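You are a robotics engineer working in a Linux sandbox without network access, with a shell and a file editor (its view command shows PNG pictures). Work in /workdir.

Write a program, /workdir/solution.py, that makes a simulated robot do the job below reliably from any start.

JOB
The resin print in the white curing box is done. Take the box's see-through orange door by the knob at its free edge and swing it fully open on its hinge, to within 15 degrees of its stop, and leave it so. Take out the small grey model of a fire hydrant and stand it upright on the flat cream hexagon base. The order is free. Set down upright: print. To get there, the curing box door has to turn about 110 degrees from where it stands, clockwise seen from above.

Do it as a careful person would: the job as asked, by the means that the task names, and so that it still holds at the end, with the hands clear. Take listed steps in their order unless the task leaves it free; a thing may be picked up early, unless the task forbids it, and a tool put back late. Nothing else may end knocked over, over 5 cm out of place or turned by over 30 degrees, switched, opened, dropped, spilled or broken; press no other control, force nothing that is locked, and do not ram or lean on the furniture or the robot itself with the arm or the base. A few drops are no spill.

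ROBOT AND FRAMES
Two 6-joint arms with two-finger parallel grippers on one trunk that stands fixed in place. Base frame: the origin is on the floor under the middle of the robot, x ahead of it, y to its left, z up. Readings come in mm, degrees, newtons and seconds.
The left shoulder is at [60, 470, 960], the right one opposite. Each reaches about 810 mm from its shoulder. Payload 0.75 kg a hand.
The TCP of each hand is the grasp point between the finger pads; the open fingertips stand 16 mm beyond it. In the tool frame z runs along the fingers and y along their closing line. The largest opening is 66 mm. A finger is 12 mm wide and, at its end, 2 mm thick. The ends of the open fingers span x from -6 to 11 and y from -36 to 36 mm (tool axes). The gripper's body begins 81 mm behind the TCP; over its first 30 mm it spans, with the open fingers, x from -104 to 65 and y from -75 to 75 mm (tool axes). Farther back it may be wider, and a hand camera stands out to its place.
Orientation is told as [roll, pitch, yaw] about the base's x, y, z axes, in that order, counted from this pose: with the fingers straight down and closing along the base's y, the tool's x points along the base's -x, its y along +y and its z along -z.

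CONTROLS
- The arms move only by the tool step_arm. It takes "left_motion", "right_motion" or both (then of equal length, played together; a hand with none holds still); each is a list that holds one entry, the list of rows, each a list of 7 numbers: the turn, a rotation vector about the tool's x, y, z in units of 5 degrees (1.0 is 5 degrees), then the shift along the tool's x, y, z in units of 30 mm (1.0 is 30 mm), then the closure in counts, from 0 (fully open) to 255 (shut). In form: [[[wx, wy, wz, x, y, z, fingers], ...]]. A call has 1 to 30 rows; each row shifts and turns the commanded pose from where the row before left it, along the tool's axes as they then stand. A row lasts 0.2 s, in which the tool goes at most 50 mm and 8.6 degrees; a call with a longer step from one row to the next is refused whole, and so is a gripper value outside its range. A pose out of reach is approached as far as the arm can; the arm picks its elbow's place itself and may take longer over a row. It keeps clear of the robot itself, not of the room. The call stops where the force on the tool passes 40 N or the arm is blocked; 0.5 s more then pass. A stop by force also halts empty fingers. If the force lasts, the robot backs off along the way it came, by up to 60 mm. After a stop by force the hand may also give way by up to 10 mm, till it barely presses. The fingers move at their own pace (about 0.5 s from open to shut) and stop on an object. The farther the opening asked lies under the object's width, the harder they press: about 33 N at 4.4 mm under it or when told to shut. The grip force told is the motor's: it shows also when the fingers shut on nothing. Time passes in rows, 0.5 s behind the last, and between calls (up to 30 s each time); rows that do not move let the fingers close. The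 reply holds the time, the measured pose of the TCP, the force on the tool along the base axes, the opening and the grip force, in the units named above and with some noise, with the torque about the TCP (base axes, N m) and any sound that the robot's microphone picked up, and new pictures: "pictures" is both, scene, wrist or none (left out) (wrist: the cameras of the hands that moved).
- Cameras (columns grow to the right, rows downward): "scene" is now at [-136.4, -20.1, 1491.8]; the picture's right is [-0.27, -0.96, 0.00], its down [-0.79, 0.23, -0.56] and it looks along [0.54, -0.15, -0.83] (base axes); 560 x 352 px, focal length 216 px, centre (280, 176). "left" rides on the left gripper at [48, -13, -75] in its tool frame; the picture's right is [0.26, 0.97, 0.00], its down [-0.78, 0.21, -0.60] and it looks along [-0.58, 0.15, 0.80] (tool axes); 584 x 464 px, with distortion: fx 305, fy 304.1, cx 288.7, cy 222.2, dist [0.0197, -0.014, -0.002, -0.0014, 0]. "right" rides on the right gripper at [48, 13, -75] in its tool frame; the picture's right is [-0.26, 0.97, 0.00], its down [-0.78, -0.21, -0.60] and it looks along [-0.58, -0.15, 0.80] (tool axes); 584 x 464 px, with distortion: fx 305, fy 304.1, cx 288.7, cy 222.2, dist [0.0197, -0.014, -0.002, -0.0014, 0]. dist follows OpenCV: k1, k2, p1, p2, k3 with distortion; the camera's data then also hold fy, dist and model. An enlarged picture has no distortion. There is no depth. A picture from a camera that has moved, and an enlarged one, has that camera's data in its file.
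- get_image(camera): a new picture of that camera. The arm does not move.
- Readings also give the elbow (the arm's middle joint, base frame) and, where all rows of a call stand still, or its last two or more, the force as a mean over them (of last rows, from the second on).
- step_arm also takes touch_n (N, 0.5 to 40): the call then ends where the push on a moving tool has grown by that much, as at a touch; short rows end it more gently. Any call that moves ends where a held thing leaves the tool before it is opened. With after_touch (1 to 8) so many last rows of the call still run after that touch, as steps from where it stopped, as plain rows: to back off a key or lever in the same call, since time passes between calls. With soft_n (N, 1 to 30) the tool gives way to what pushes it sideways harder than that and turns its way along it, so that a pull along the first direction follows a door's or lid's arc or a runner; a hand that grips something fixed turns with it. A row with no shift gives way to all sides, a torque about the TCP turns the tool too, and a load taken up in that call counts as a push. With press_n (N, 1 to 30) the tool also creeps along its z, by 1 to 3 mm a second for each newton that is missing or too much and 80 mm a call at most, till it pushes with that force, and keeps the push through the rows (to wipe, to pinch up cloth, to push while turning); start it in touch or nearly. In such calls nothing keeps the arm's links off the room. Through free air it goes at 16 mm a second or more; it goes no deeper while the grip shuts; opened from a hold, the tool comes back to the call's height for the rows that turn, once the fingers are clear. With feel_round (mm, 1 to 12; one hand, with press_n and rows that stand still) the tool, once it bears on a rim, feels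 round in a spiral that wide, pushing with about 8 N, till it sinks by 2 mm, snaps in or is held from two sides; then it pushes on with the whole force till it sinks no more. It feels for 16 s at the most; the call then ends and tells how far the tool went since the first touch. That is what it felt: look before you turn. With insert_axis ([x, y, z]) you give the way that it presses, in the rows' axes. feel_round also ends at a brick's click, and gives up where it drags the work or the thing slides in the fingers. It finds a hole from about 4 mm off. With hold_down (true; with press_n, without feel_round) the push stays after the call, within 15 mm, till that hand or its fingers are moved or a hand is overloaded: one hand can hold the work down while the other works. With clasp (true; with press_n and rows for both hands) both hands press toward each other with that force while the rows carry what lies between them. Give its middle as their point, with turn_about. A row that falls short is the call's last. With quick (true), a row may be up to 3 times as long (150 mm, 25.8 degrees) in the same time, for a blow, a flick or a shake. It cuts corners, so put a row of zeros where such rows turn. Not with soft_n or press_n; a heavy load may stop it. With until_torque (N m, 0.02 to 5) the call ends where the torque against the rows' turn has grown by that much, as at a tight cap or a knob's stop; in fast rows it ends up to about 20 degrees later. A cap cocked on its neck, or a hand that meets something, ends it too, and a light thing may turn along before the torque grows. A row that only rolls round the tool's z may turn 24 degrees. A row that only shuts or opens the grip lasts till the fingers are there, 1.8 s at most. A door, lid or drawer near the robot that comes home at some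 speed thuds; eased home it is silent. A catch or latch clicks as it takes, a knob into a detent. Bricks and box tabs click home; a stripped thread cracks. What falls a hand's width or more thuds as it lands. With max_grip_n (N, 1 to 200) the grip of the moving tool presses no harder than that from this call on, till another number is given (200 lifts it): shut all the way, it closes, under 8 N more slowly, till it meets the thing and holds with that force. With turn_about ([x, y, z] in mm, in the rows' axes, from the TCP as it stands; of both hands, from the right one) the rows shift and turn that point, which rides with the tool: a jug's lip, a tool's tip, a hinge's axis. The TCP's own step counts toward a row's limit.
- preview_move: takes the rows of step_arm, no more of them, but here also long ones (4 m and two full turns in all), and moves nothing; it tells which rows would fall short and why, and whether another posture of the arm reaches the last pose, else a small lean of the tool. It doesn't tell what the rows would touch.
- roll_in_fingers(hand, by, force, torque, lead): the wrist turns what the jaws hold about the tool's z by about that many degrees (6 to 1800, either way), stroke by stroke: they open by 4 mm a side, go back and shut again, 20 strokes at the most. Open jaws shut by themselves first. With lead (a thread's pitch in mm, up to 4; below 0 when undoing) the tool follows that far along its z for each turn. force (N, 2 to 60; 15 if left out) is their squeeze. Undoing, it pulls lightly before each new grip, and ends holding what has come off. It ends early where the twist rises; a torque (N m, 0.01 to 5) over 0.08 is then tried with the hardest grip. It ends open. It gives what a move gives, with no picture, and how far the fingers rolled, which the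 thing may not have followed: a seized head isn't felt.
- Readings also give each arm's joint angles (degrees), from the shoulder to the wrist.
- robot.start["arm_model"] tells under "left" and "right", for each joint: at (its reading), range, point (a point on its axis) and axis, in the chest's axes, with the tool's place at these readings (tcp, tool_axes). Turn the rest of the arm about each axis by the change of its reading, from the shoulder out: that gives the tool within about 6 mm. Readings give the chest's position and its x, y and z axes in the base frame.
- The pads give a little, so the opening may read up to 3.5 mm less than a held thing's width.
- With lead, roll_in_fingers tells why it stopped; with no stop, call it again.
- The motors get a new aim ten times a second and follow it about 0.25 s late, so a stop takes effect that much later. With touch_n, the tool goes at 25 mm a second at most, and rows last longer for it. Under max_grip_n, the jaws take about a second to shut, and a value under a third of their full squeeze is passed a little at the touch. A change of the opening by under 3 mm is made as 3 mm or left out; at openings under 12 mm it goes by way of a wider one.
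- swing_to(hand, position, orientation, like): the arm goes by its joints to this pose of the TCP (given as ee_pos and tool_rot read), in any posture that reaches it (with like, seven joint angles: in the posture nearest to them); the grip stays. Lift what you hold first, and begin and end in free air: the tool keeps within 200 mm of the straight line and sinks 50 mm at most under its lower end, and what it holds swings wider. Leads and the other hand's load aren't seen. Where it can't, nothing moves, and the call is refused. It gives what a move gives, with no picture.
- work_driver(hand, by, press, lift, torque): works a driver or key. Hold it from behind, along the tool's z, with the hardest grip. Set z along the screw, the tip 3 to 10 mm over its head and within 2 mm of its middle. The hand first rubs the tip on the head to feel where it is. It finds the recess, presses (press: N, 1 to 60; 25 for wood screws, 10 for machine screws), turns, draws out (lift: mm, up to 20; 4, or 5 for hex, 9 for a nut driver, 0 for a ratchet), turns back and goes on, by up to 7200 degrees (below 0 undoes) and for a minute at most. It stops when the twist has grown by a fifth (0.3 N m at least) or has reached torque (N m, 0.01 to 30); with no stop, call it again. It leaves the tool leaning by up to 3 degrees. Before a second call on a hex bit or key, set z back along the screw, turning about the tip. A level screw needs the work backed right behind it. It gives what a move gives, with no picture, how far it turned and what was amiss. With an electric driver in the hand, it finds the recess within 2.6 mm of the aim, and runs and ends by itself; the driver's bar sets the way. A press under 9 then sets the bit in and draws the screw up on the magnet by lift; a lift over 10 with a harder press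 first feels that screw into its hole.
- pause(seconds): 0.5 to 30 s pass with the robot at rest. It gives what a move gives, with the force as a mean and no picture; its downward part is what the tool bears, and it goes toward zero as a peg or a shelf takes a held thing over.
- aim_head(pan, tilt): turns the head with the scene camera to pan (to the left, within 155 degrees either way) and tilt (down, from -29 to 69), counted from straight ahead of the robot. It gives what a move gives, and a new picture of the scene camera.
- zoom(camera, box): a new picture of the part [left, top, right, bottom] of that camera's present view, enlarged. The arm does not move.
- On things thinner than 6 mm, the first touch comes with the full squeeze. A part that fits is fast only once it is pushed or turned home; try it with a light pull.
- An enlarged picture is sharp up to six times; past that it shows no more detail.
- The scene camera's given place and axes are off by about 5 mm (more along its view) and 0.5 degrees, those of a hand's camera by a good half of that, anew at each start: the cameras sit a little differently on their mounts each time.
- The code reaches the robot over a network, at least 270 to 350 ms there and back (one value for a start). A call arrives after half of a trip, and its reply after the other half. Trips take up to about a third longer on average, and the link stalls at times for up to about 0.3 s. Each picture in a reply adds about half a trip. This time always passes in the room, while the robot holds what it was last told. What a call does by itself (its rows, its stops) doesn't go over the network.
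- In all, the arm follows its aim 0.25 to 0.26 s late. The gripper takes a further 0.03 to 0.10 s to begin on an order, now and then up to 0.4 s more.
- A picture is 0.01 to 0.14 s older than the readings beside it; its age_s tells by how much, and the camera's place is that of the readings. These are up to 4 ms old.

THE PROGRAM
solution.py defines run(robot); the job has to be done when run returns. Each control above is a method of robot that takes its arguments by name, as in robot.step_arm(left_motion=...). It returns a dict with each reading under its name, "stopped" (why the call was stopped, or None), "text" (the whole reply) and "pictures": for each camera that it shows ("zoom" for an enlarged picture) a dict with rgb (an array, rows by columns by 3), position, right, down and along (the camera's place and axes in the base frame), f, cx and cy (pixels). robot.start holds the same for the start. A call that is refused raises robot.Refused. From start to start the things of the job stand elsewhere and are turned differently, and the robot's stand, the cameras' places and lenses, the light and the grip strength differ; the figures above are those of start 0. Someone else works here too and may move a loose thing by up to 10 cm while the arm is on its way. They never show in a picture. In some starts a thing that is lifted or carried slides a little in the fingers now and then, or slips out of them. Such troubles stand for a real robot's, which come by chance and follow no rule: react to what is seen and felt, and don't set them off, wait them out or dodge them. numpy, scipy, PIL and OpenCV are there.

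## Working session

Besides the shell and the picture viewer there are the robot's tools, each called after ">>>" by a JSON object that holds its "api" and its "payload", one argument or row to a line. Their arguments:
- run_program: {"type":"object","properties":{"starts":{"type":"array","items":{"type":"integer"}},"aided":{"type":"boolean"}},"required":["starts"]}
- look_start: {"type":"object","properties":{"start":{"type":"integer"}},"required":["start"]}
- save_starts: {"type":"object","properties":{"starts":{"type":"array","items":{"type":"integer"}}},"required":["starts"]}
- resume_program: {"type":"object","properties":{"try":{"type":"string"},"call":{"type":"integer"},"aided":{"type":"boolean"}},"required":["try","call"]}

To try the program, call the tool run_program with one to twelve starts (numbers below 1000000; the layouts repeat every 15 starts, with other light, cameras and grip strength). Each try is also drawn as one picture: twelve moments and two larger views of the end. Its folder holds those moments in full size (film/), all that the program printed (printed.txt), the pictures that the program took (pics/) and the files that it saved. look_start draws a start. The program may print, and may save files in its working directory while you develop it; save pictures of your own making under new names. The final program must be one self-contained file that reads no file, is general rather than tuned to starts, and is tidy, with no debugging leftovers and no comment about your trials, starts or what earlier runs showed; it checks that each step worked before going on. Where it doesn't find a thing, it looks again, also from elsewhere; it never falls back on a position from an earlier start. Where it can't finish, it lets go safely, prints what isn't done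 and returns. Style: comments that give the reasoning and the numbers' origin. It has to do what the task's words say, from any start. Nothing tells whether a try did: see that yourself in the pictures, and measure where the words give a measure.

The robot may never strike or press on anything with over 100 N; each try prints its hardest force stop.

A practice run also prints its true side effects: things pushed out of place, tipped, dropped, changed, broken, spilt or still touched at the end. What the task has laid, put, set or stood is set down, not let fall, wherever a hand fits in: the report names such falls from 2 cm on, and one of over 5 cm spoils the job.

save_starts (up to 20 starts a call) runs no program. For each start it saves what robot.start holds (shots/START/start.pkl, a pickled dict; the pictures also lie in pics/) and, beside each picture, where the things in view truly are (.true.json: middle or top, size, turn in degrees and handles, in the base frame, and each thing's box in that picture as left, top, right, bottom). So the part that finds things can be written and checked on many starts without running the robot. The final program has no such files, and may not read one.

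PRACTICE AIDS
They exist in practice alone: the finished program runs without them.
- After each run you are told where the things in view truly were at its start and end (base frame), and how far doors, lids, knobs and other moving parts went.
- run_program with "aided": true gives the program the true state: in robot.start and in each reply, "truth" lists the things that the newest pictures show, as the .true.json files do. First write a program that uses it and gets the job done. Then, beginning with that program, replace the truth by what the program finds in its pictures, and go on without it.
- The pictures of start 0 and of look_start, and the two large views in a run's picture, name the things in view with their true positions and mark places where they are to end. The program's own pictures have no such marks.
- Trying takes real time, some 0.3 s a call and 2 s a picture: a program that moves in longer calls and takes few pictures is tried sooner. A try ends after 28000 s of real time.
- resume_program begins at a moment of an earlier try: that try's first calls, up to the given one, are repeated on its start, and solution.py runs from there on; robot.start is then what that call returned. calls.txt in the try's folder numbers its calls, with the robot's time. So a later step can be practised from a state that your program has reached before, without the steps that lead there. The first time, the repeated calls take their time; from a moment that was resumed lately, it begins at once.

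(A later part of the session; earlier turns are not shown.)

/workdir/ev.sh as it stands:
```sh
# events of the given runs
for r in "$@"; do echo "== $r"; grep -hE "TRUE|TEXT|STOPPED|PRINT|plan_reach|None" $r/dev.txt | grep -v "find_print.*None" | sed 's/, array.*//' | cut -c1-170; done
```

>>> {"api": "run_program", "payload": {
  "starts": [3,4,5,7,8,9,10,11,12,14],
  "aided": true
}}

```text
start 3: the program ran to its end; ended at 212 s after 93 calls; force stops 0; side effects: none; picture: runs/018_start3/film.png
truly, at the start (base frame, mm): curing box door middle [509.0, -63.0, 906.0], turned to 0.0 degrees (shut 0.0, open 110.0); bare hexagon base middle [660.0, -188.0, 767.0], turned -44.0 degrees; curing box middle [580.0, 14.0, 877.0], turned 45.0 degrees; start key middle [551.0, -99.0, 793.0], slid to -0.0 (shut 0.0, open 2.0)
truly, at the end (base frame, mm): curing box door middle [345.0, -39.0, 906.0], turned to 106.1 degrees (shut 0.0, open 110.0); hydrant print middle [658.0, -190.0, 802.0], turned 45.0 degrees; bare hexagon base middle [660.0, -188.0, 767.0], turned -44.0 degrees
truly, parts that move: curing box door turns from 0 (shut) to 110 (open) degrees: 0 at the start, 0 to 106.1 on the way, 106.1 at the end; start key slides from 0 (shut) to 2 (open) mm: -0 at the start, -0 to -0 on the way, -0 at the end; shaker switch turns from -9 (shut) to 9 (open) degrees: -9 at the start, -9 to -9 on the way, -9 at the end; shaker cup slides from 0 (shut) to 4 (open) mm: -0 at the start, -0 to -0 on the way, -0 at the end; turntable switch turns from -9 (shut) to 9 (open) degrees: -9 at the start, -9 to -9 on the way, -9 at the end; curing plate turns from 0 (shut) to 360 (open) degrees: -0 at the start, -4.3 to 0.3 on the way, -4.3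 at the end; turntable platter turns from 0 (shut) to 360 (open) degrees: -0 at the start, -0 to -0 on the way, -0 at the end
The print is not where it stood; backing out to look again.
The door is open, and the print stands on the base.

start 4: the program ran to its end; ended at 165 s after 80 calls; force stops 0; side effects: none; picture: runs/018_start4/film.png
truly, at the start (base frame, mm): curing box door middle [438.0, 8.0, 906.0], turned to 0.0 degrees (shut 0.0, open 110.0); bare hexagon base middle [669.0, -267.0, 767.0], turned -21.0 degrees; curing box middle [509.0, 84.0, 877.0], turned 45.0 degrees; start key middle [481.0, -29.0, 793.0], slid to -0.0 (shut 0.0, open 2.0)
truly, at the end (base frame, mm): curing box door middle [275.0, 30.0, 906.0], turned to 105.5 degrees (shut 0.0, open 110.0); hydrant print middle [668.0, -255.0, 802.0], turned -1.0 degrees; bare hexagon base middle [669.0, -267.0, 767.0], turned -21.0 degrees
truly, parts that move: curing box door turns from 0 (shut) to 110 (open) degrees: 0 at the start, 0 to 105.5 on the way, 105.5 at the end; start key slides from 0 (shut) to 2 (open) mm: -0 at the start, -0 to -0 on the way, -0 at the end; shaker switch turns from -9 (shut) to 9 (open) degrees: -9 at the start, -9 to -9 on the way, -9 at the end; shaker cup slides from 0 (shut) to 4 (open) mm: -0 at the start, -0 to -0 on the way, -0 at the end; turntable switch turns from -9 (shut) to 9 (open) degrees: -9 at the start, -9 to -9 on the way, -9 at the end; curing plate turns from 0 (shut) to 360 (open) degrees: -0 at the start, -0 to 0.3 on the way, 0.3 at the end
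The door is open, and the print stands on the base.

start 5: the program ran to its end; ended at 222 s after 98 calls; force stops 0; side effects: fresh hydrant tipped; picture: runs/018_start5/film.png
truly, at the start (base frame, mm): curing box door middle [509.0, -63.0, 906.0], turned to 0.0 degrees (shut 0.0, open 110.0); bare hexagon base middle [624.0, -200.0, 767.0], turned 117.0 degrees; curing box middle [580.0, 14.0, 877.0], turned 45.0 degrees
truly, at the end (base frame, mm): curing box door middle [347.0, -45.0, 906.0], turned to 105.5 degrees (shut 0.0, open 110.0); hydrant print middle [506.0, -97.0, 778.0], turned -43.0 degrees; bare hexagon base middle [624.0, -200.0, 767.0], turned 117.0 degrees; start key middle [553.0, -100.0, 793.0], slid to -0.0 (shut 0.0, open 2.0); curing box middle [579.0, 14.0, 877.0], turned 46.0 degrees; curing plate middle [579.0, 14.0, 821.0], turned to -8.4 degrees (shut 0.0, open 360.0); rough round base middle [781.0, -60.0, 764.0], turned 45.0 degrees
truly, parts that move: curing box door turns from 0 (shut) to 110 (open) degrees: 0 at the start, 0 to 105.5 on the way, 105.5 at the end; start key slides from 0 (shut) to 2 (open) mm: -0 at the start, -0 to -0 on the way, -0 at the end; shaker switch turns from -9 (shut) to 9 (open) degrees: -9 at the start, -9 to -9 on the way, -9 at the end; shaker cup slides from 0 (shut) to 4 (open) mm: -0 at the start, -0 to -0 on the way, -0 at the end; turntable switch turns from -9 (shut) to 9 (open) degrees: -9 at the start, -9 to -9 on the way, -9 at the end; curing plate turns from 0 (shut) to 360 (open) degrees: -0.2 at the start, -8.5 to -0.2 on the way, -8.4 at the end; turntable platter turns from 0 (shut) to 360 (open) degrees: -0 at the start, -0 to -0 on the way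, -0 at the end
The print is not where it stood; backing out to look again.
Trouble: the right arm stopped in row 23 (right hand): the held thing left the tool; the commanded pose is now the measured one.
Trouble: the print is not to be seen in the box.
Trouble: the print is not to be seen in the box.

start 7: the program ran to its end; ended at 269 s after 116 calls; force stops 1, the hardest at 40 N; side effects: fresh hydrant tipped; picture: runs/018_start7/film.png
truly, at the start (base frame, mm): curing box door middle [544.0, -27.0, 906.0], turned to 0.0 degrees (shut 0.0, open 110.0); bare hexagon base middle [702.0, -229.0, 767.0], turned -72.0 degrees; curing box middle [615.0, 49.0, 877.0], turned 45.0 degrees; start key middle [587.0, -64.0, 793.0], slid to -0.0 (shut 0.0, open 2.0)
truly, at the end (base frame, mm): curing box door middle [379.0, -1.0, 906.0], turned to 107.5 degrees (shut 0.0, open 110.0); bare hexagon base middle [752.0, -222.0, 767.0], turned -88.0 degrees; start key middle [586.0, -64.0, 793.0], slid to -0.0 (shut 0.0, open 2.0); curing box middle [615.0, 49.0, 877.0], turned 45.0 degrees; curing plate middle [615.0, 49.0, 821.0], turned to 2.0 degrees (shut 0.0, open 360.0); rough round base middle [817.0, -25.0, 764.0], turned 45.0 degrees
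truly, parts that move: curing box door turns from 0 (shut) to 110 (open) degrees: 0 at the start, 0 to 107.5 on the way, 107.5 at the end; start key slides from 0 (shut) to 2 (open) mm: -0 at the start, -0 to -0 on the way, -0 at the end; shaker switch turns from -9 (shut) to 9 (open) degrees: -9 at the start, -9 to -9 on the way, -9 at the end; shaker cup slides from 0 (shut) to 4 (open) mm: -0 at the start, -0 to -0 on the way, -0 at the end; turntable switch turns from -9 (shut) to 9 (open) degrees: -9 at the start, -9 to -9 on the way, -9 at the end; curing plate turns from 0 (shut) to 360 (open) degrees: 0.2 at the start, 0.2 to 2.3 on the way, 2 at the end; turntable platter turns from 0 (shut) to 360 (open) degrees: -0 at the start, -0 to -0 on the way, -0 at the end
The print is not where it stood; backing out to look again.
Trouble: the right arm stopped in row 6 (right hand): the force on the tool passed its limit at 40 N (the readings are from after the stop); the commanded pose is now the measured one.
Trouble: the print is not to be seen in the box.
Trouble: the print is not to be seen in the box.

start 8: the program ran to its end; ended at 208 s after 92 calls; force stops 0; side effects: fresh hydrant tipped; fresh hydrant was dropped, not set down; picture: runs/018_start8/film.png
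truly, at the start (base frame, mm): curing box door middle [473.0, -27.0, 906.0], turned to 0.0 degrees (shut 0.0, open 110.0); bare hexagon base middle [514.0, -161.0, 767.0], turned 22.0 degrees; curing box middle [544.0, 49.0, 877.0], turned 45.0 degrees
truly, at the end (base frame, mm): curing box door middle [309.0, -2.0, 906.0], turned to 107.8 degrees (shut 0.0, open 110.0); hydrant print middle [370.0, -20.0, 776.0], turned -99.0 degrees; bare hexagon base middle [514.0, -161.0, 767.0], turned 22.0 degrees; start key middle [516.0, -65.0, 793.0], slid to -0.0 (shut 0.0, open 2.0); curing box middle [544.0, 49.0, 877.0], turned 45.0 degrees; curing plate middle [544.0, 49.0, 821.0], turned to 0.8 degrees (shut 0.0, open 360.0); rough round base middle [746.0, -25.0, 764.0], turned 45.0 degrees
truly, parts that move: curing box door turns from 0 (shut) to 110 (open) degrees: 0 at the start, 0 to 107.8 on the way, 107.8 at the end; start key slides from 0 (shut) to 2 (open) mm: -0 at the start, -0 to -0 on the way, -0 at the end; shaker switch turns from -9 (shut) to 9 (open) degrees: -9 at the start, -9 to -9 on the way, -9 at the end; shaker cup slides from 0 (shut) to 4 (open) mm: -0 at the start, -0 to -0 on the way, -0 at the end; turntable switch turns from -9 (shut) to 9 (open) degrees: -9 at the start, -9 to -9 on the way, -9 at the end; curing plate turns from 0 (shut) to 360 (open) degrees: 0 at the start, -0.1 to 0.8 on the way, 0.8 at the end
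Trouble: the right arm stopped in row 10 (right hand): the held thing left the tool; the commanded pose is now the measured one.
Trouble: the print is not to be seen in the box.
Trouble: the print is not to be seen in the box.

start 9: the program ran to its end; ended at 213 s after 98 calls; force stops 1, the hardest at 45 N; side effects: none; picture: runs/018_start9/film.png
truly, at the start (base frame, mm): curing box door middle [473.0, -27.0, 906.0], turned to 0.0 degrees (shut 0.0, open 110.0); bare hexagon base middle [622.0, -263.0, 767.0], turned 133.0 degrees; curing box middle [544.0, 49.0, 877.0], turned 45.0 degrees; curing plate middle [544.0, 49.0, 821.0], turned to 0.0 degrees (shut 0.0, open 360.0); start key middle [516.0, -64.0, 793.0], slid to -0.0 (shut 0.0, open 2.0)
truly, at the end (base frame, mm): curing box door middle [316.0, -11.0, 906.0], turned to 104.8 degrees (shut 0.0, open 110.0); hydrant print middle [621.0, -261.0, 802.0], turned 39.0 degrees; bare hexagon base middle [622.0, -263.0, 767.0], turned 133.0 degrees
truly, parts that move: curing box door turns from 0 (shut) to 110 (open) degrees: 0 at the start, 0 to 104.8 on the way, 104.8 at the end; curing plate turns from 0 (shut) to 360 (open) degrees: 0 at the start, -1.5 to 0.8 on the way, 0.8 at the end; start key slides from 0 (shut) to 2 (open) mm: -0 at the start, -0 to -0 on the way, -0 at the end; shaker switch turns from -9 (shut) to 9 (open) degrees: -9 at the start, -9 to -9 on the way, -9 at the end; shaker cup slides from 0 (shut) to 4 (open) mm: -0 at the start, -0 to -0 on the way, -0 at the end; turntable switch turns from -9 (shut) to 9 (open) degrees: -9 at the start, -9 to -9 on the way, -9 at the end
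Trouble: the right arm stopped in row 26 (right hand): the force on the tool passed its limit at 45 N (the readings are from after the stop); the commanded pose is now the measured one.
The door is open, and the print stands on the base.

start 10: the program ran to its end; ended at 160 s after 76 calls; force stops 0; side effects: none; picture: runs/018_start10/film.png
truly, at the start (base frame, mm): curing box door middle [473.0, 43.0, 906.0], turned to 0.0 degrees (shut 0.0, open 110.0); bare hexagon base middle [624.0, -184.0, 767.0], turned 26.0 degrees; curing box middle [544.0, 120.0, 877.0], turned 45.0 degrees
truly, at the end (base frame, mm): curing box door middle [313.0, 63.0, 906.0], turned to 105.9 degrees (shut 0.0, open 110.0); hydrant print middle [623.0, -186.0, 802.0], turned 22.0 degrees; bare hexagon base middle [624.0, -184.0, 767.0], turned 25.0 degrees
truly, parts that move: curing box door turns from 0 (shut) to 110 (open) degrees: 0 at the start, 0 to 105.9 on the way, 105.9 at the end; start key slides from 0 (shut) to 2 (open) mm: -0 at the start, -0 to -0 on the way, -0 at the end; shaker switch turns from -9 (shut) to 9 (open) degrees: -9 at the start, -9 to -9 on the way, -9 at the end; shaker cup slides from 0 (shut) to 4 (open) mm: -0 at the start, -0 to -0 on the way, -0 at the end; turntable switch turns from -9 (shut) to 9 (open) degrees: -9 at the start, -9 to -9 on the way, -9 at the end; curing plate turns from 0 (shut) to 360 (open) degrees: -0.4 at the start, -1.1 to -0.3 on the way, -0.6 at the end
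The door is open, and the print stands on the base.

start 11: the program ran to its end; ended at 167 s after 81 calls; force stops 0; side effects: none; picture: runs/018_start11/film.png
truly, at the start (base frame, mm): curing box door middle [515.0, -54.0, 906.0], turned to 0.0 degrees (shut 0.0, open 110.0); bare hexagon base middle [602.0, -325.0, 767.0], turned -162.0 degrees; start key middle [520.0, -110.0, 793.0], slid to -0.0 (shut 0.0, open 2.0); curing box middle [620.0, -50.0, 877.0], turned 0.0 degrees; rough round base middle [710.0, -245.0, 764.0], turned 0.0 degrees
truly, at the end (base frame, mm): curing box door middle [416.0, 77.0, 906.0], turned to 103.1 degrees (shut 0.0, open 110.0); hydrant print middle [602.0, -323.0, 802.0], turned -3.0 degrees; bare hexagon base middle [602.0, -325.0, 767.0], turned -162.0 degrees
truly, parts that move: curing box door turns from 0 (shut) to 110 (open) degrees: 0 at the start, 0 to 103.1 on the way, 103.1 at the end; start key slides from 0 (shut) to 2 (open) mm: -0 at the start, -0 to -0 on the way, -0 at the end; shaker switch turns from -9 (shut) to 9 (open) degrees: -9 at the start, -9 to -9 on the way, -9 at the end; shaker cup slides from 0 (shut) to 4 (open) mm: -0 at the start, -0 to -0 on the way, -0 at the end; turntable switch turns from -9 (shut) to 9 (open) degrees: -9 at the start, -9 to -9 on the way, -9 at the end; curing plate turns from 0 (shut) to 360 (open) degrees: 0.4 at the start, 0.4 to 1.2 on the way, 1.2 at the end
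The door is open, and the print stands on the base.

start 12: the program ran to its end; ended at 177 s after 83 calls; force stops 0; side effects: none; picture: runs/018_start12/film.png
truly, at the start (base frame, mm): curing box door middle [509.0, -63.0, 906.0], turned to 0.0 degrees (shut 0.0, open 110.0); bare hexagon base middle [646.0, -168.0, 767.0], turned 105.0 degrees; curing box middle [580.0, 14.0, 877.0], turned 45.0 degrees
truly, at the end (base frame, mm): curing box door middle [347.0, -42.0, 906.0], turned to 106.4 degrees (shut 0.0, open 110.0); hydrant print middle [651.0, -176.0, 802.0], turned 48.0 degrees; bare hexagon base middle [646.0, -168.0, 767.0], turned 105.0 degrees
truly, parts that move: curing box door turns from 0 (shut) to 110 (open) degrees: 0 at the start, 0 to 106.4 on the way, 106.4 at the end; start key slides from 0 (shut) to 2 (open) mm: -0 at the start, -0 to -0 on the way, -0 at the end; shaker switch turns from -9 (shut) to 9 (open) degrees: -9 at the start, -9 to -9 on the way, -9 at the end; shaker cup slides from 0 (shut) to 4 (open) mm: -0 at the start, -0 to -0 on the way, -0 at the end; turntable switch turns from -9 (shut) to 9 (open) degrees: -9 at the start, -9 to -9 on the way, -9 at the end; curing plate turns from 0 (shut) to 360 (open) degrees: -0.8 at the start, -0.8 to -0.4 on the way, -0.8 at the end
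The door is open, and the print stands on the base.

start 14: the program ran to its end; ended at 165 s after 81 calls; force stops 0; side effects: none; picture: runs/018_start14/film.png
truly, at the start (base frame, mm): curing box door middle [473.0, -27.0, 906.0], turned to 0.0 degrees (shut 0.0, open 110.0); bare hexagon base middle [693.0, -337.0, 767.0], turned -106.0 degrees; curing box middle [544.0, 49.0, 877.0], turned 45.0 degrees; start key middle [516.0, -64.0, 793.0], slid to -0.0 (shut 0.0, open 2.0)
truly, at the end (base frame, mm): curing box door middle [311.0, -4.0, 906.0], turned to 106.3 degrees (shut 0.0, open 110.0); hydrant print middle [692.0, -342.0, 802.0], turned 2.0 degrees; bare hexagon base middle [693.0, -337.0, 767.0], turned -106.0 degrees
truly, parts that move: curing box door turns from 0 (shut) to 110 (open) degrees: 0 at the start, 0 to 106.3 on the way, 106.3 at the end; start key slides from 0 (shut) to 2 (open) mm: -0 at the start, -0 to -0 on the way, -0 at the end; shaker switch turns from -9 (shut) to 9 (open) degrees: -9 at the start, -9 to -9 on the way, -9 at the end; shaker cup slides from 0 (shut) to 4 (open) mm: -0 at the start, -0 to -0 on the way, -0 at the end; turntable switch turns from -9 (shut) to 9 (open) degrees: -9 at the start, -9 to -9 on the way, -9 at the end; curing plate turns from 0 (shut) to 360 (open) degrees: -0.2 at the start, -0.3 to 3.7 on the way, 3.7 at the end
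The door is open, and the print stands on the base.
```

```bash
cd /workdir; for k in 5 8 7; do echo "=== $k"; grep -B14 -A8 -m1 "STOPPED" runs/018_start$k/dev.txt | grep -v "chamber" | cut -c1-165; done; echo === 9;  grep -B4 -A6 -m1 "STOPPED" runs/018_start9/dev.txt | cut -c1-165
```

```text
=== 5
[21] find_print [0.91, 0.29, 0.26] [589.3  20.9 820.2] moved [ 0.  -0.1 -0.3] [-0.3  0.2 -0. ]
  r #65 t=160.8 [592.   17.6 859.6] err [ 1.2 -1.6  1.5] [ 0.1 -0.2 -0.3] F [ -9 -14   9] q [  44   54   61  -52    8 -120] op 66.0
[22] find_print [0.88, 0.31, 0.3] [590.1  21.5 821.6] moved [-1.8 -0.1  0.1] [-0.5 -1.8 -0. ]
  r #67 t=163.6 [595.   17.8 859.6] err [ 2.3 -1.7  0.1] [-0.  -0.2 -0. ] F [-12 -18   7] q [  43   55   59  -26    8 -146] op 66.0
[23] find_print [0.87, 0.35, 0.28] [590.5  21.3 822.7] moved [-0.4 -0.2  0.1] [-0.4 -2.   0. ]
[24] find_held [0.71] [592.1  19.8 822.8] moved [ 1.6 -1.5  0.1] [-0.1 -2.2 -0.1]
   TRUE hydrant prin [595.0, 19.0, 864.0] [ 14.7  -8.  104. ] tilt 1 yaw 46.0
   TEXT the right wrist leant on something, up to 8 N
  r #71 t=168.6 [597.6  18.1 872.8] err [1.9 0.2 8.8] [ 0.5 -0.3 -0.4] F [ 13  19 -10] q [  43   54   59  -25    9 -148] op 32.0
   TRUE hydrant prin [592.0, 18.0, 854.0] [11.9 -6.6 94. ] tilt 0 yaw 47.0
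  r #72 t=170.3 [594.5  17.2 862.7] err [-1.2 -0.7 -1.3] [-0.  -0.   0.1] F [-1 -1  3] q [  43   54   60  -25    8 -147] op 32.0
   TRUE hydrant prin [523.0, -51.0, 850.0] [-85.7  -4.9  90. ] tilt 7 yaw 40.0
   STOPPED step_arm stopped in row 23 (right hand): the held thing left the tool; the commanded pose is now the measured one
  r #73 t=176.3 [522.3 -61.8 873.5] err [37.5 38.   2.4] [ 0.1 -0.3  0.2] F [-5 -3  0] q [  42   35   97 -166   11   -7] op 18.5
PRINT Trouble: the right arm stopped in row 23 (right hand): the held thing left the tool; the commanded pose is now the measured one.
   TRUE hydrant prin [522.0, -113.0, 778.0] [-131.   -47.2   18. ] tilt 94 yaw -42.0
   TRUE hydrant prin [506.0, -97.0, 778.0] [-130.6  -24.6   18. ] tilt 95 yaw -43.0
  r #77 t=181.6 [488.2 -96.7 885.2] err [ 3.2  3.3 13. ] [ 1.2 -1.3 -0.2] F [12 11 -7] q [  42   27  110 -171   17   -2] op 65.7
  r #78 t=188.1 [ 464.  -488.  1339.2] err [-3.4 -7.7  1. ] [ 0.9 -0.4 -0.4] F [13  1  9] q [  -1  -27  114 -172   17    1] op 65.7
[27] refind_box [0.71, 0.36, 0.36] [575.5  17.9 773.1] moved [-0.2 -0.   0.1] [0. 0. 0.]
[27] find_door [0.56, 0.52, 0.47] 107.00695601646514
=== 8
  r #55 t=135.4 [477.9  -0.7 865.2] err [1.2 0.5 0.5] [-0.1  0.2  0.3] F [ -9 -10   6] q [  51   38   93 -141   13  -34] op 66.0
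[17] find_print [0.87, 0.24, 0.23] [499.8  18.  818. ] moved [ 0.2  0.1 -0.2] [-0.4  0.1 -0. ]
  r #57 t=138.1 [500.1  17.7 856.7] err [ 0.5 -0.6  0.7] [-0.1 -0.  -0.3] F [-12 -11   7] q [  50   43   85 -131   11  -45] op 66.0
[18] find_print [0.87, 0.32, 0.23] [500.5  18.1 818.5] moved [ 0.6 -0.5 -0.4] [-0.2 -0.  -0. ]
  r #59 t=140.1 [500.   18.4 854.8] err [-0.2 -0.  -1.7] [ 0.1 -0.   0.1] F [-10 -12   8] q [  51   43   84 -130   11  -45] op 66.0
[19] find_print [0.89, 0.3, 0.3] [500.2  18.3 818.4] moved [ 0. -0. -0.] [-0.3  0.   0. ]
   TRUE hydrant prin [512.0, 10.0, 851.0] [-50.2  -4.9  91. ] tilt 0 yaw 46.0
[20] find_held [0.74, 0.45, 0.41] [504.9  13.8 818.8] moved [ 4.7 -4.5  0.4] [-0.1  0.3  0.9]
   TRUE hydrant prin [513.0, 10.0, 856.0] [-49.5  -5.7  96. ] tilt 0 yaw 45.0
  r #63 t=145.9 [501.5  18.7 859.4] err [0.9 0.4 0.5] [-0.  -0.3 -0.1] F [  5   6 -11] q [  51   43   84 -124   11  -51] op 33.8
   TRUE hydrant prin [370.0, -20.0, 776.0] [-171.8   74.2   16. ] tilt 91 yaw -99.0
   STOPPED step_arm stopped in row 10 (right hand): the held thing left the tool; the commanded pose is now the measured one
  r #64 t=149.3 [453.4 -34.5 863. ] err [21.9 20.2 -1.1] [-0.   0.3 -0.2] F [-1 -3 -1] q [  51   32  104 -148   18  -25] op 0.0
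PRINT Trouble: the right arm stopped in row 10 (right hand): the held thing left the tool; the commanded pose is now the measured one.
  r #68 t=153.9 [433.4 -51.3 876.5] err [ 2.1  3.3 10.8] [ 1.1 -0.6 -0.1] F [11 13 -8] q [  52   27  111 -153   22  -20] op 66.0
  r #70 t=161.7 [ 458.2 -516.9 1343.4] err [-2.4 -9.2 -3.2] [ 1.3 -0.3 -0. ] F [13 -1  5] q [  -2  -27  114 -154   23  -16] op 66.0
[23] refind_box [0.84, 0.41, 0.31] [543.5  42.9 752.5] moved [ 0.3 -0.  -0.2] [ 0.  0. -0.]
[23] find_door [0.78, 0.72, 0.7] 109.02756444220189
[24] find_base [0.84, 0.84] [ 516.2 -166.2  752. ] moved [-53.8 -86.2  -0.5] up [0. 0.]
[25] find_base [0.75, 0.75] [ 513.4 -166.   755.3] moved [-2.8  0.2  3.3] up [0. 0.]
=== 7
[27] find_held [0.69] [529.  -64.1 842.4] moved [-0.2  0.2  0.6] [-0.4  0.8 -0.2]
plan_carry 5 0.3
   TRUE hydrant prin [601.0, -247.0, 794.0] [-219.2 -199.4   34. ] tilt 11 yaw 13.0
  r #82 t=201.2 [ 591.3 -229.1  799.1] err [ -0.8  -0.8 -25.7] [-1.1  1.5 -0.6] F [-12  -8   6] q [  32   41   98 -109   23  -53] op 32.3
[28] find_held [0.68] [ 599.9 -233.9  773.8] moved [ 1.1 -0.4 -0.1] [ 0.4 -1.4  0.3]
[29] find_base [0.48, 0.47, 0.41] [ 702.3 -200.4  759. ] moved [ 7.4 23.5 -1. ] up [-8.6 -3.5]
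   TRUE hydrant prin [698.0, -220.0, 803.0] [-131.5 -248.9   43. ] tilt 9 yaw 14.0
   TRUE bare hexagon [752.0, -222.0, 767.0] [ -94.8 -288.5    7. ] tilt 0 yaw -89.0
  r #85 t=205.7 [ 686.2 -200.7  806.5] err [ -0.8  -2.1 -15.2] [-0.8  0.6 -0.1] F [-16  -8   8] q [  29   55   73 -112   22  -54] op 32.3
   TRUE hydrant prin [699.0, -219.0, 806.0] [-130.1 -248.9   46. ] tilt 10 yaw 14.0
  r #86 t=207.2 [ 687.7 -198.4  809.3] err [ 0.7  0.2 -0.4] [ 0.3 -0.1 -0. ] F [10  4 -8] q [  29   55   73 -115   22  -50] op 32.3
[30] find_held [0.73] [ 700.1 -201.5  785.8] moved [-0.7 -0.5  0.1] [-0.5  1.4  0.3]
[31] find_base_edge [0.14] [ 701.7 -200.9  759.1] moved [-0.6 -0.6  0. ] [ 0.  -0.   0.8]
   TRUE hydrant prin [700.0, -216.0, 806.0] [-127.3 -247.5   46. ] tilt 10 yaw 14.0
   STOPPED step_arm stopped in row 6 (right hand): the force on the tool passed its limit at 40 N (the readings are from after the stop); the commanded pose is now t
  r #89 t=210.6 [ 688.8 -195.4  809.5] err [ 1.2  2.8 13.5] [-0.3 -1.   0.7] F [-1 -1  1] q [  29   55   73 -117   22  -49] op 32.3
PRINT Trouble: the right arm stopped in row 6 (right hand): the force on the tool passed its limit at 40 N (the readings are from after the stop); the commanded pose
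   TRUE hydrant prin [649.0, -195.0, 776.0] [-148.5 -196.6   16. ] tilt 91 yaw 39.0
  r #93 t=216.1 [ 631.7 -202.3  855.8] err [ 5.3  1.1 15.3] [ 1.  -1.6 -0. ] F [ 16   9 -10] q [  32   42   92 -127   28  -35] op 66.0
  r #94 t=222.7 [ 449.6 -552.1 1333.8] err [-4.4 -8.4 -0.6] [ 1.1 -0.5 -0.3] F [13  0  7] q [  -2  -27  114 -128   27  -33] op 66.0
[34] refind_box [0.73, 0.44, 0.42] [603.1  43.4 755.8] moved [ 0.2 -0.  -0.2] [0. 0. 0.]
[34] find_door [0.72, 0.65, 0.65] 108.88665070427399
[35] find_base [0.92, 0.92] [ 740.2 -228.2  753.8] moved [ 170.2 -148.2   -2. ] up [0. 0.]
=== 9
[14] find_chamber [0.61, 0.61, 0.44] [552.   32.7 746.8] moved [ 10.1 -19.9 -21.5] [-1.3 -0.6  1.6]
[14] find_print [0.69, 0.69, 0.56] [517.    1.5 810.6] moved [-34.4 -32.6   0.8] [-1.6 -0.6  0. ]
plan_reach (Reach(heading=5, tilt=30, height=38, short=0), array([ 44.1,  28.4, 112.3, 161.8,  19.8,  10.2])) 0.5
  r #49 t=115.9 [ 465.5 -543.8 1286.3] err [ 1.8  2.  -3.1] [0.  0.5 0.8] F [12 -2  6] q [  0 -26 114 -98  22 -69] op 65.9
   STOPPED step_arm stopped in row 26 (right hand): the force on the tool passed its limit at 45 N (the readings are from after the stop); the commanded pose is now 
  r #51 t=127.9 [470.1 -36.  997.5] err [ 26.8  33.7 139. ] [ 10.8 -15.3   2.3] F [-4 -4 -1] q [ 44  20 105 162  23   6] op 65.9
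PRINT Trouble: the right arm stopped in row 26 (right hand): the force on the tool passed its limit at 45 N (the readings are from after the stop); the commanded pos
  r #54 t=135.2 [ 454.3 -447.2 1365.4] err [-1.7 -4.1  5. ] [ 1.3 -0.1  0.3] F [12  2  7] q [ -1 -27 113 161  25   9] op 65.9
[17] refind_box [0.87, 0.47, 0.45] [542.3  52.6 768.1] moved [ 0.3  0.  -0.2] [0. 0. 0.]
[17] find_door [0.69, 0.68, 0.66] 106.22109515479498
[18] find_base [0.85, 0.81] [ 621.1 -260.5  766.2] moved [  51.1 -180.5   -1.9] up [0. 0.]
```

```bash
cd /workdir; grep -A40 "PRINT The print is not" runs/018_start7/dev.txt | grep -vE "find_(chamber|print)|TRUE" | cut -c1-175; bash ev.sh runs/018* | grep -E "==|TEXT|reach" | cut -c1-150
```

```text
PRINT The print is not where it stood; backing out to look again.
  r #54 t=123.5 [495.3 -45.5 869.8] err [-1.5  0.5  1.2] [-0.1 -0.2  0.2] F [15 12 -8] q [ 42  34  90  34  12 131] op 66.0
plan_peek [ 33.6  16.1 102.2  76.7  27.1  80.6] 0.2
  r #55 t=128.9 [469.7 -90.7 986.4] err [ 0.1  0.3 -0.1] [-0.2 -0.3  0.1] F [14 11 -3] q [ 34  16 102  77  27  80] op 66.0
plan_reach (Reach(heading=-10, tilt=30, height=40, short=5), array([  44.3,   34.1,   99.5, -159.6,   15.6,  -24.5])) 0.7
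  r #60 t=153.6 [507.8 -56.9 873.9] err [-0.8  1.4  2.1] [-0.2  0.   0.3] F [-10  -8   5] q [  44   34   99 -159   15  -25] op 66.0
  r #62 t=156.8 [526.1 -20.3 879. ] err [-2.4  0.6 -0.1] [ 0.1  0.6 -0.1] F [-11 -11   5] q [  46   39   88 -137   11  -46] op 66.0
  r #64 t=159.9 [554.8   3.2 880.6] err [-0.3  1.2 -0.3] [0.1 0.2 0.1] F [-10  -9   9] q [  46   45   76 -105    9  -79] op 66.0
  r #66 t=163.1 [580.5  22.8 878.3] err [-0.1 -1.2 -1.1] [-0.   0.  -0.1] F [ -9 -13   8] q [  46   52   63  -66   11 -118] op 66.0
  r #68 t=166.0 [592.7  43.5 874.5] err [ 0.1 -1.7 -0.6] [ 0.1 -0.1 -0.3] F [-14 -20   6] q [  47   58   50  -42   17 -142] op 66.0
  r #70 t=172.1 [615.8  60.6 866.6] err [-1.8 -1.4  0.9] [-0.   0.  -0.3] F [-18 -23   4] q [  46   70   26  -24   27 -162] op 66.0
  r #72 t=175.0 [616.8  57.1 861.2] err [-2.2 -3.4 -4.3] [-0.1  0.3 -0.2] F [-5 -5  3] q [  46   70   27  -24   27 -161] op 66.0
  r #73 t=177.0 [615.8  54.9 849.1] err [ -3.2  -5.6 -16.4] [-0.6  0.4 -0.4] F [-1 -2  4] q [  46   71   29  -26   26 -160] op 66.0
[26] find_held [0.69, 0.65, 0.64] [628.5  54.8 823.6] moved [ 5.7 -5.2  1.2] [ 0.1 -0.6  2. ]
  r #77 t=183.6 [618.   56.4 876.4] err [ 2.4  0.5 24.5] [ 1.6 -1.4 -0.4] F [20 27 -9] q [  46   68   30  -26   25 -159] op 32.3
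  r #78 t=185.9 [615.3  54.6 847.5] err [-0.3 -1.3 -4.4] [ 0.5 -0.9  0.3] F [ -6 -10  11] q [  46   69   32  -28   23 -158] op 32.3
  r #80 t=194.8 [516.5 -63.7 866. ] err [-0.6 -2.2  0.3] [ 0.1 -0.3 -0.3] F [13 13 -9] q [  45   35   97 -135   14  -49] op 32.3
[27] find_held [0.69] [529.  -64.1 842.4] moved [-0.2  0.2  0.6] [-0.4  0.8 -0.2]
plan_carry 5 0.3
== runs/018_start10
plan_reach (Reach(heading=-5, tilt=36, height=38, short=0)
== runs/018_start11
plan_reach (Reach(heading=0, tilt=36, height=38, short=0)
== runs/018_start12
plan_reach (Reach(heading=5, tilt=36, height=38, short=0)
== runs/018_start14
plan_reach (Reach(heading=-5, tilt=27, height=38, short=0)
== runs/018_start3
plan_reach (Reach(heading=5, tilt=36, height=38, short=0)
plan_reach (Reach(heading=-25, tilt=30, height=43, short=10)
== runs/018_start4
plan_reach (Reach(heading=-5, tilt=39, height=38, short=0)
== runs/018_start5
plan_reach (Reach(heading=5, tilt=36, height=40, short=5)
plan_reach (Reach(heading=-10, tilt=30, height=38, short=0)
   TEXT the right wrist leant on something, up to 8 N
== runs/018_start7
plan_reach (Reach(heading=5, tilt=42, height=38, short=0)
plan_reach (Reach(heading=-10, tilt=30, height=40, short=5)
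== runs/018_start8
plan_reach (Reach(heading=-5, tilt=30, height=38, short=0)
== runs/018_start9
plan_reach (Reach(heading=5, tilt=30, height=38, short=0)
plan_reach (Reach(heading=10, tilt=36, height=40, short=5)
```

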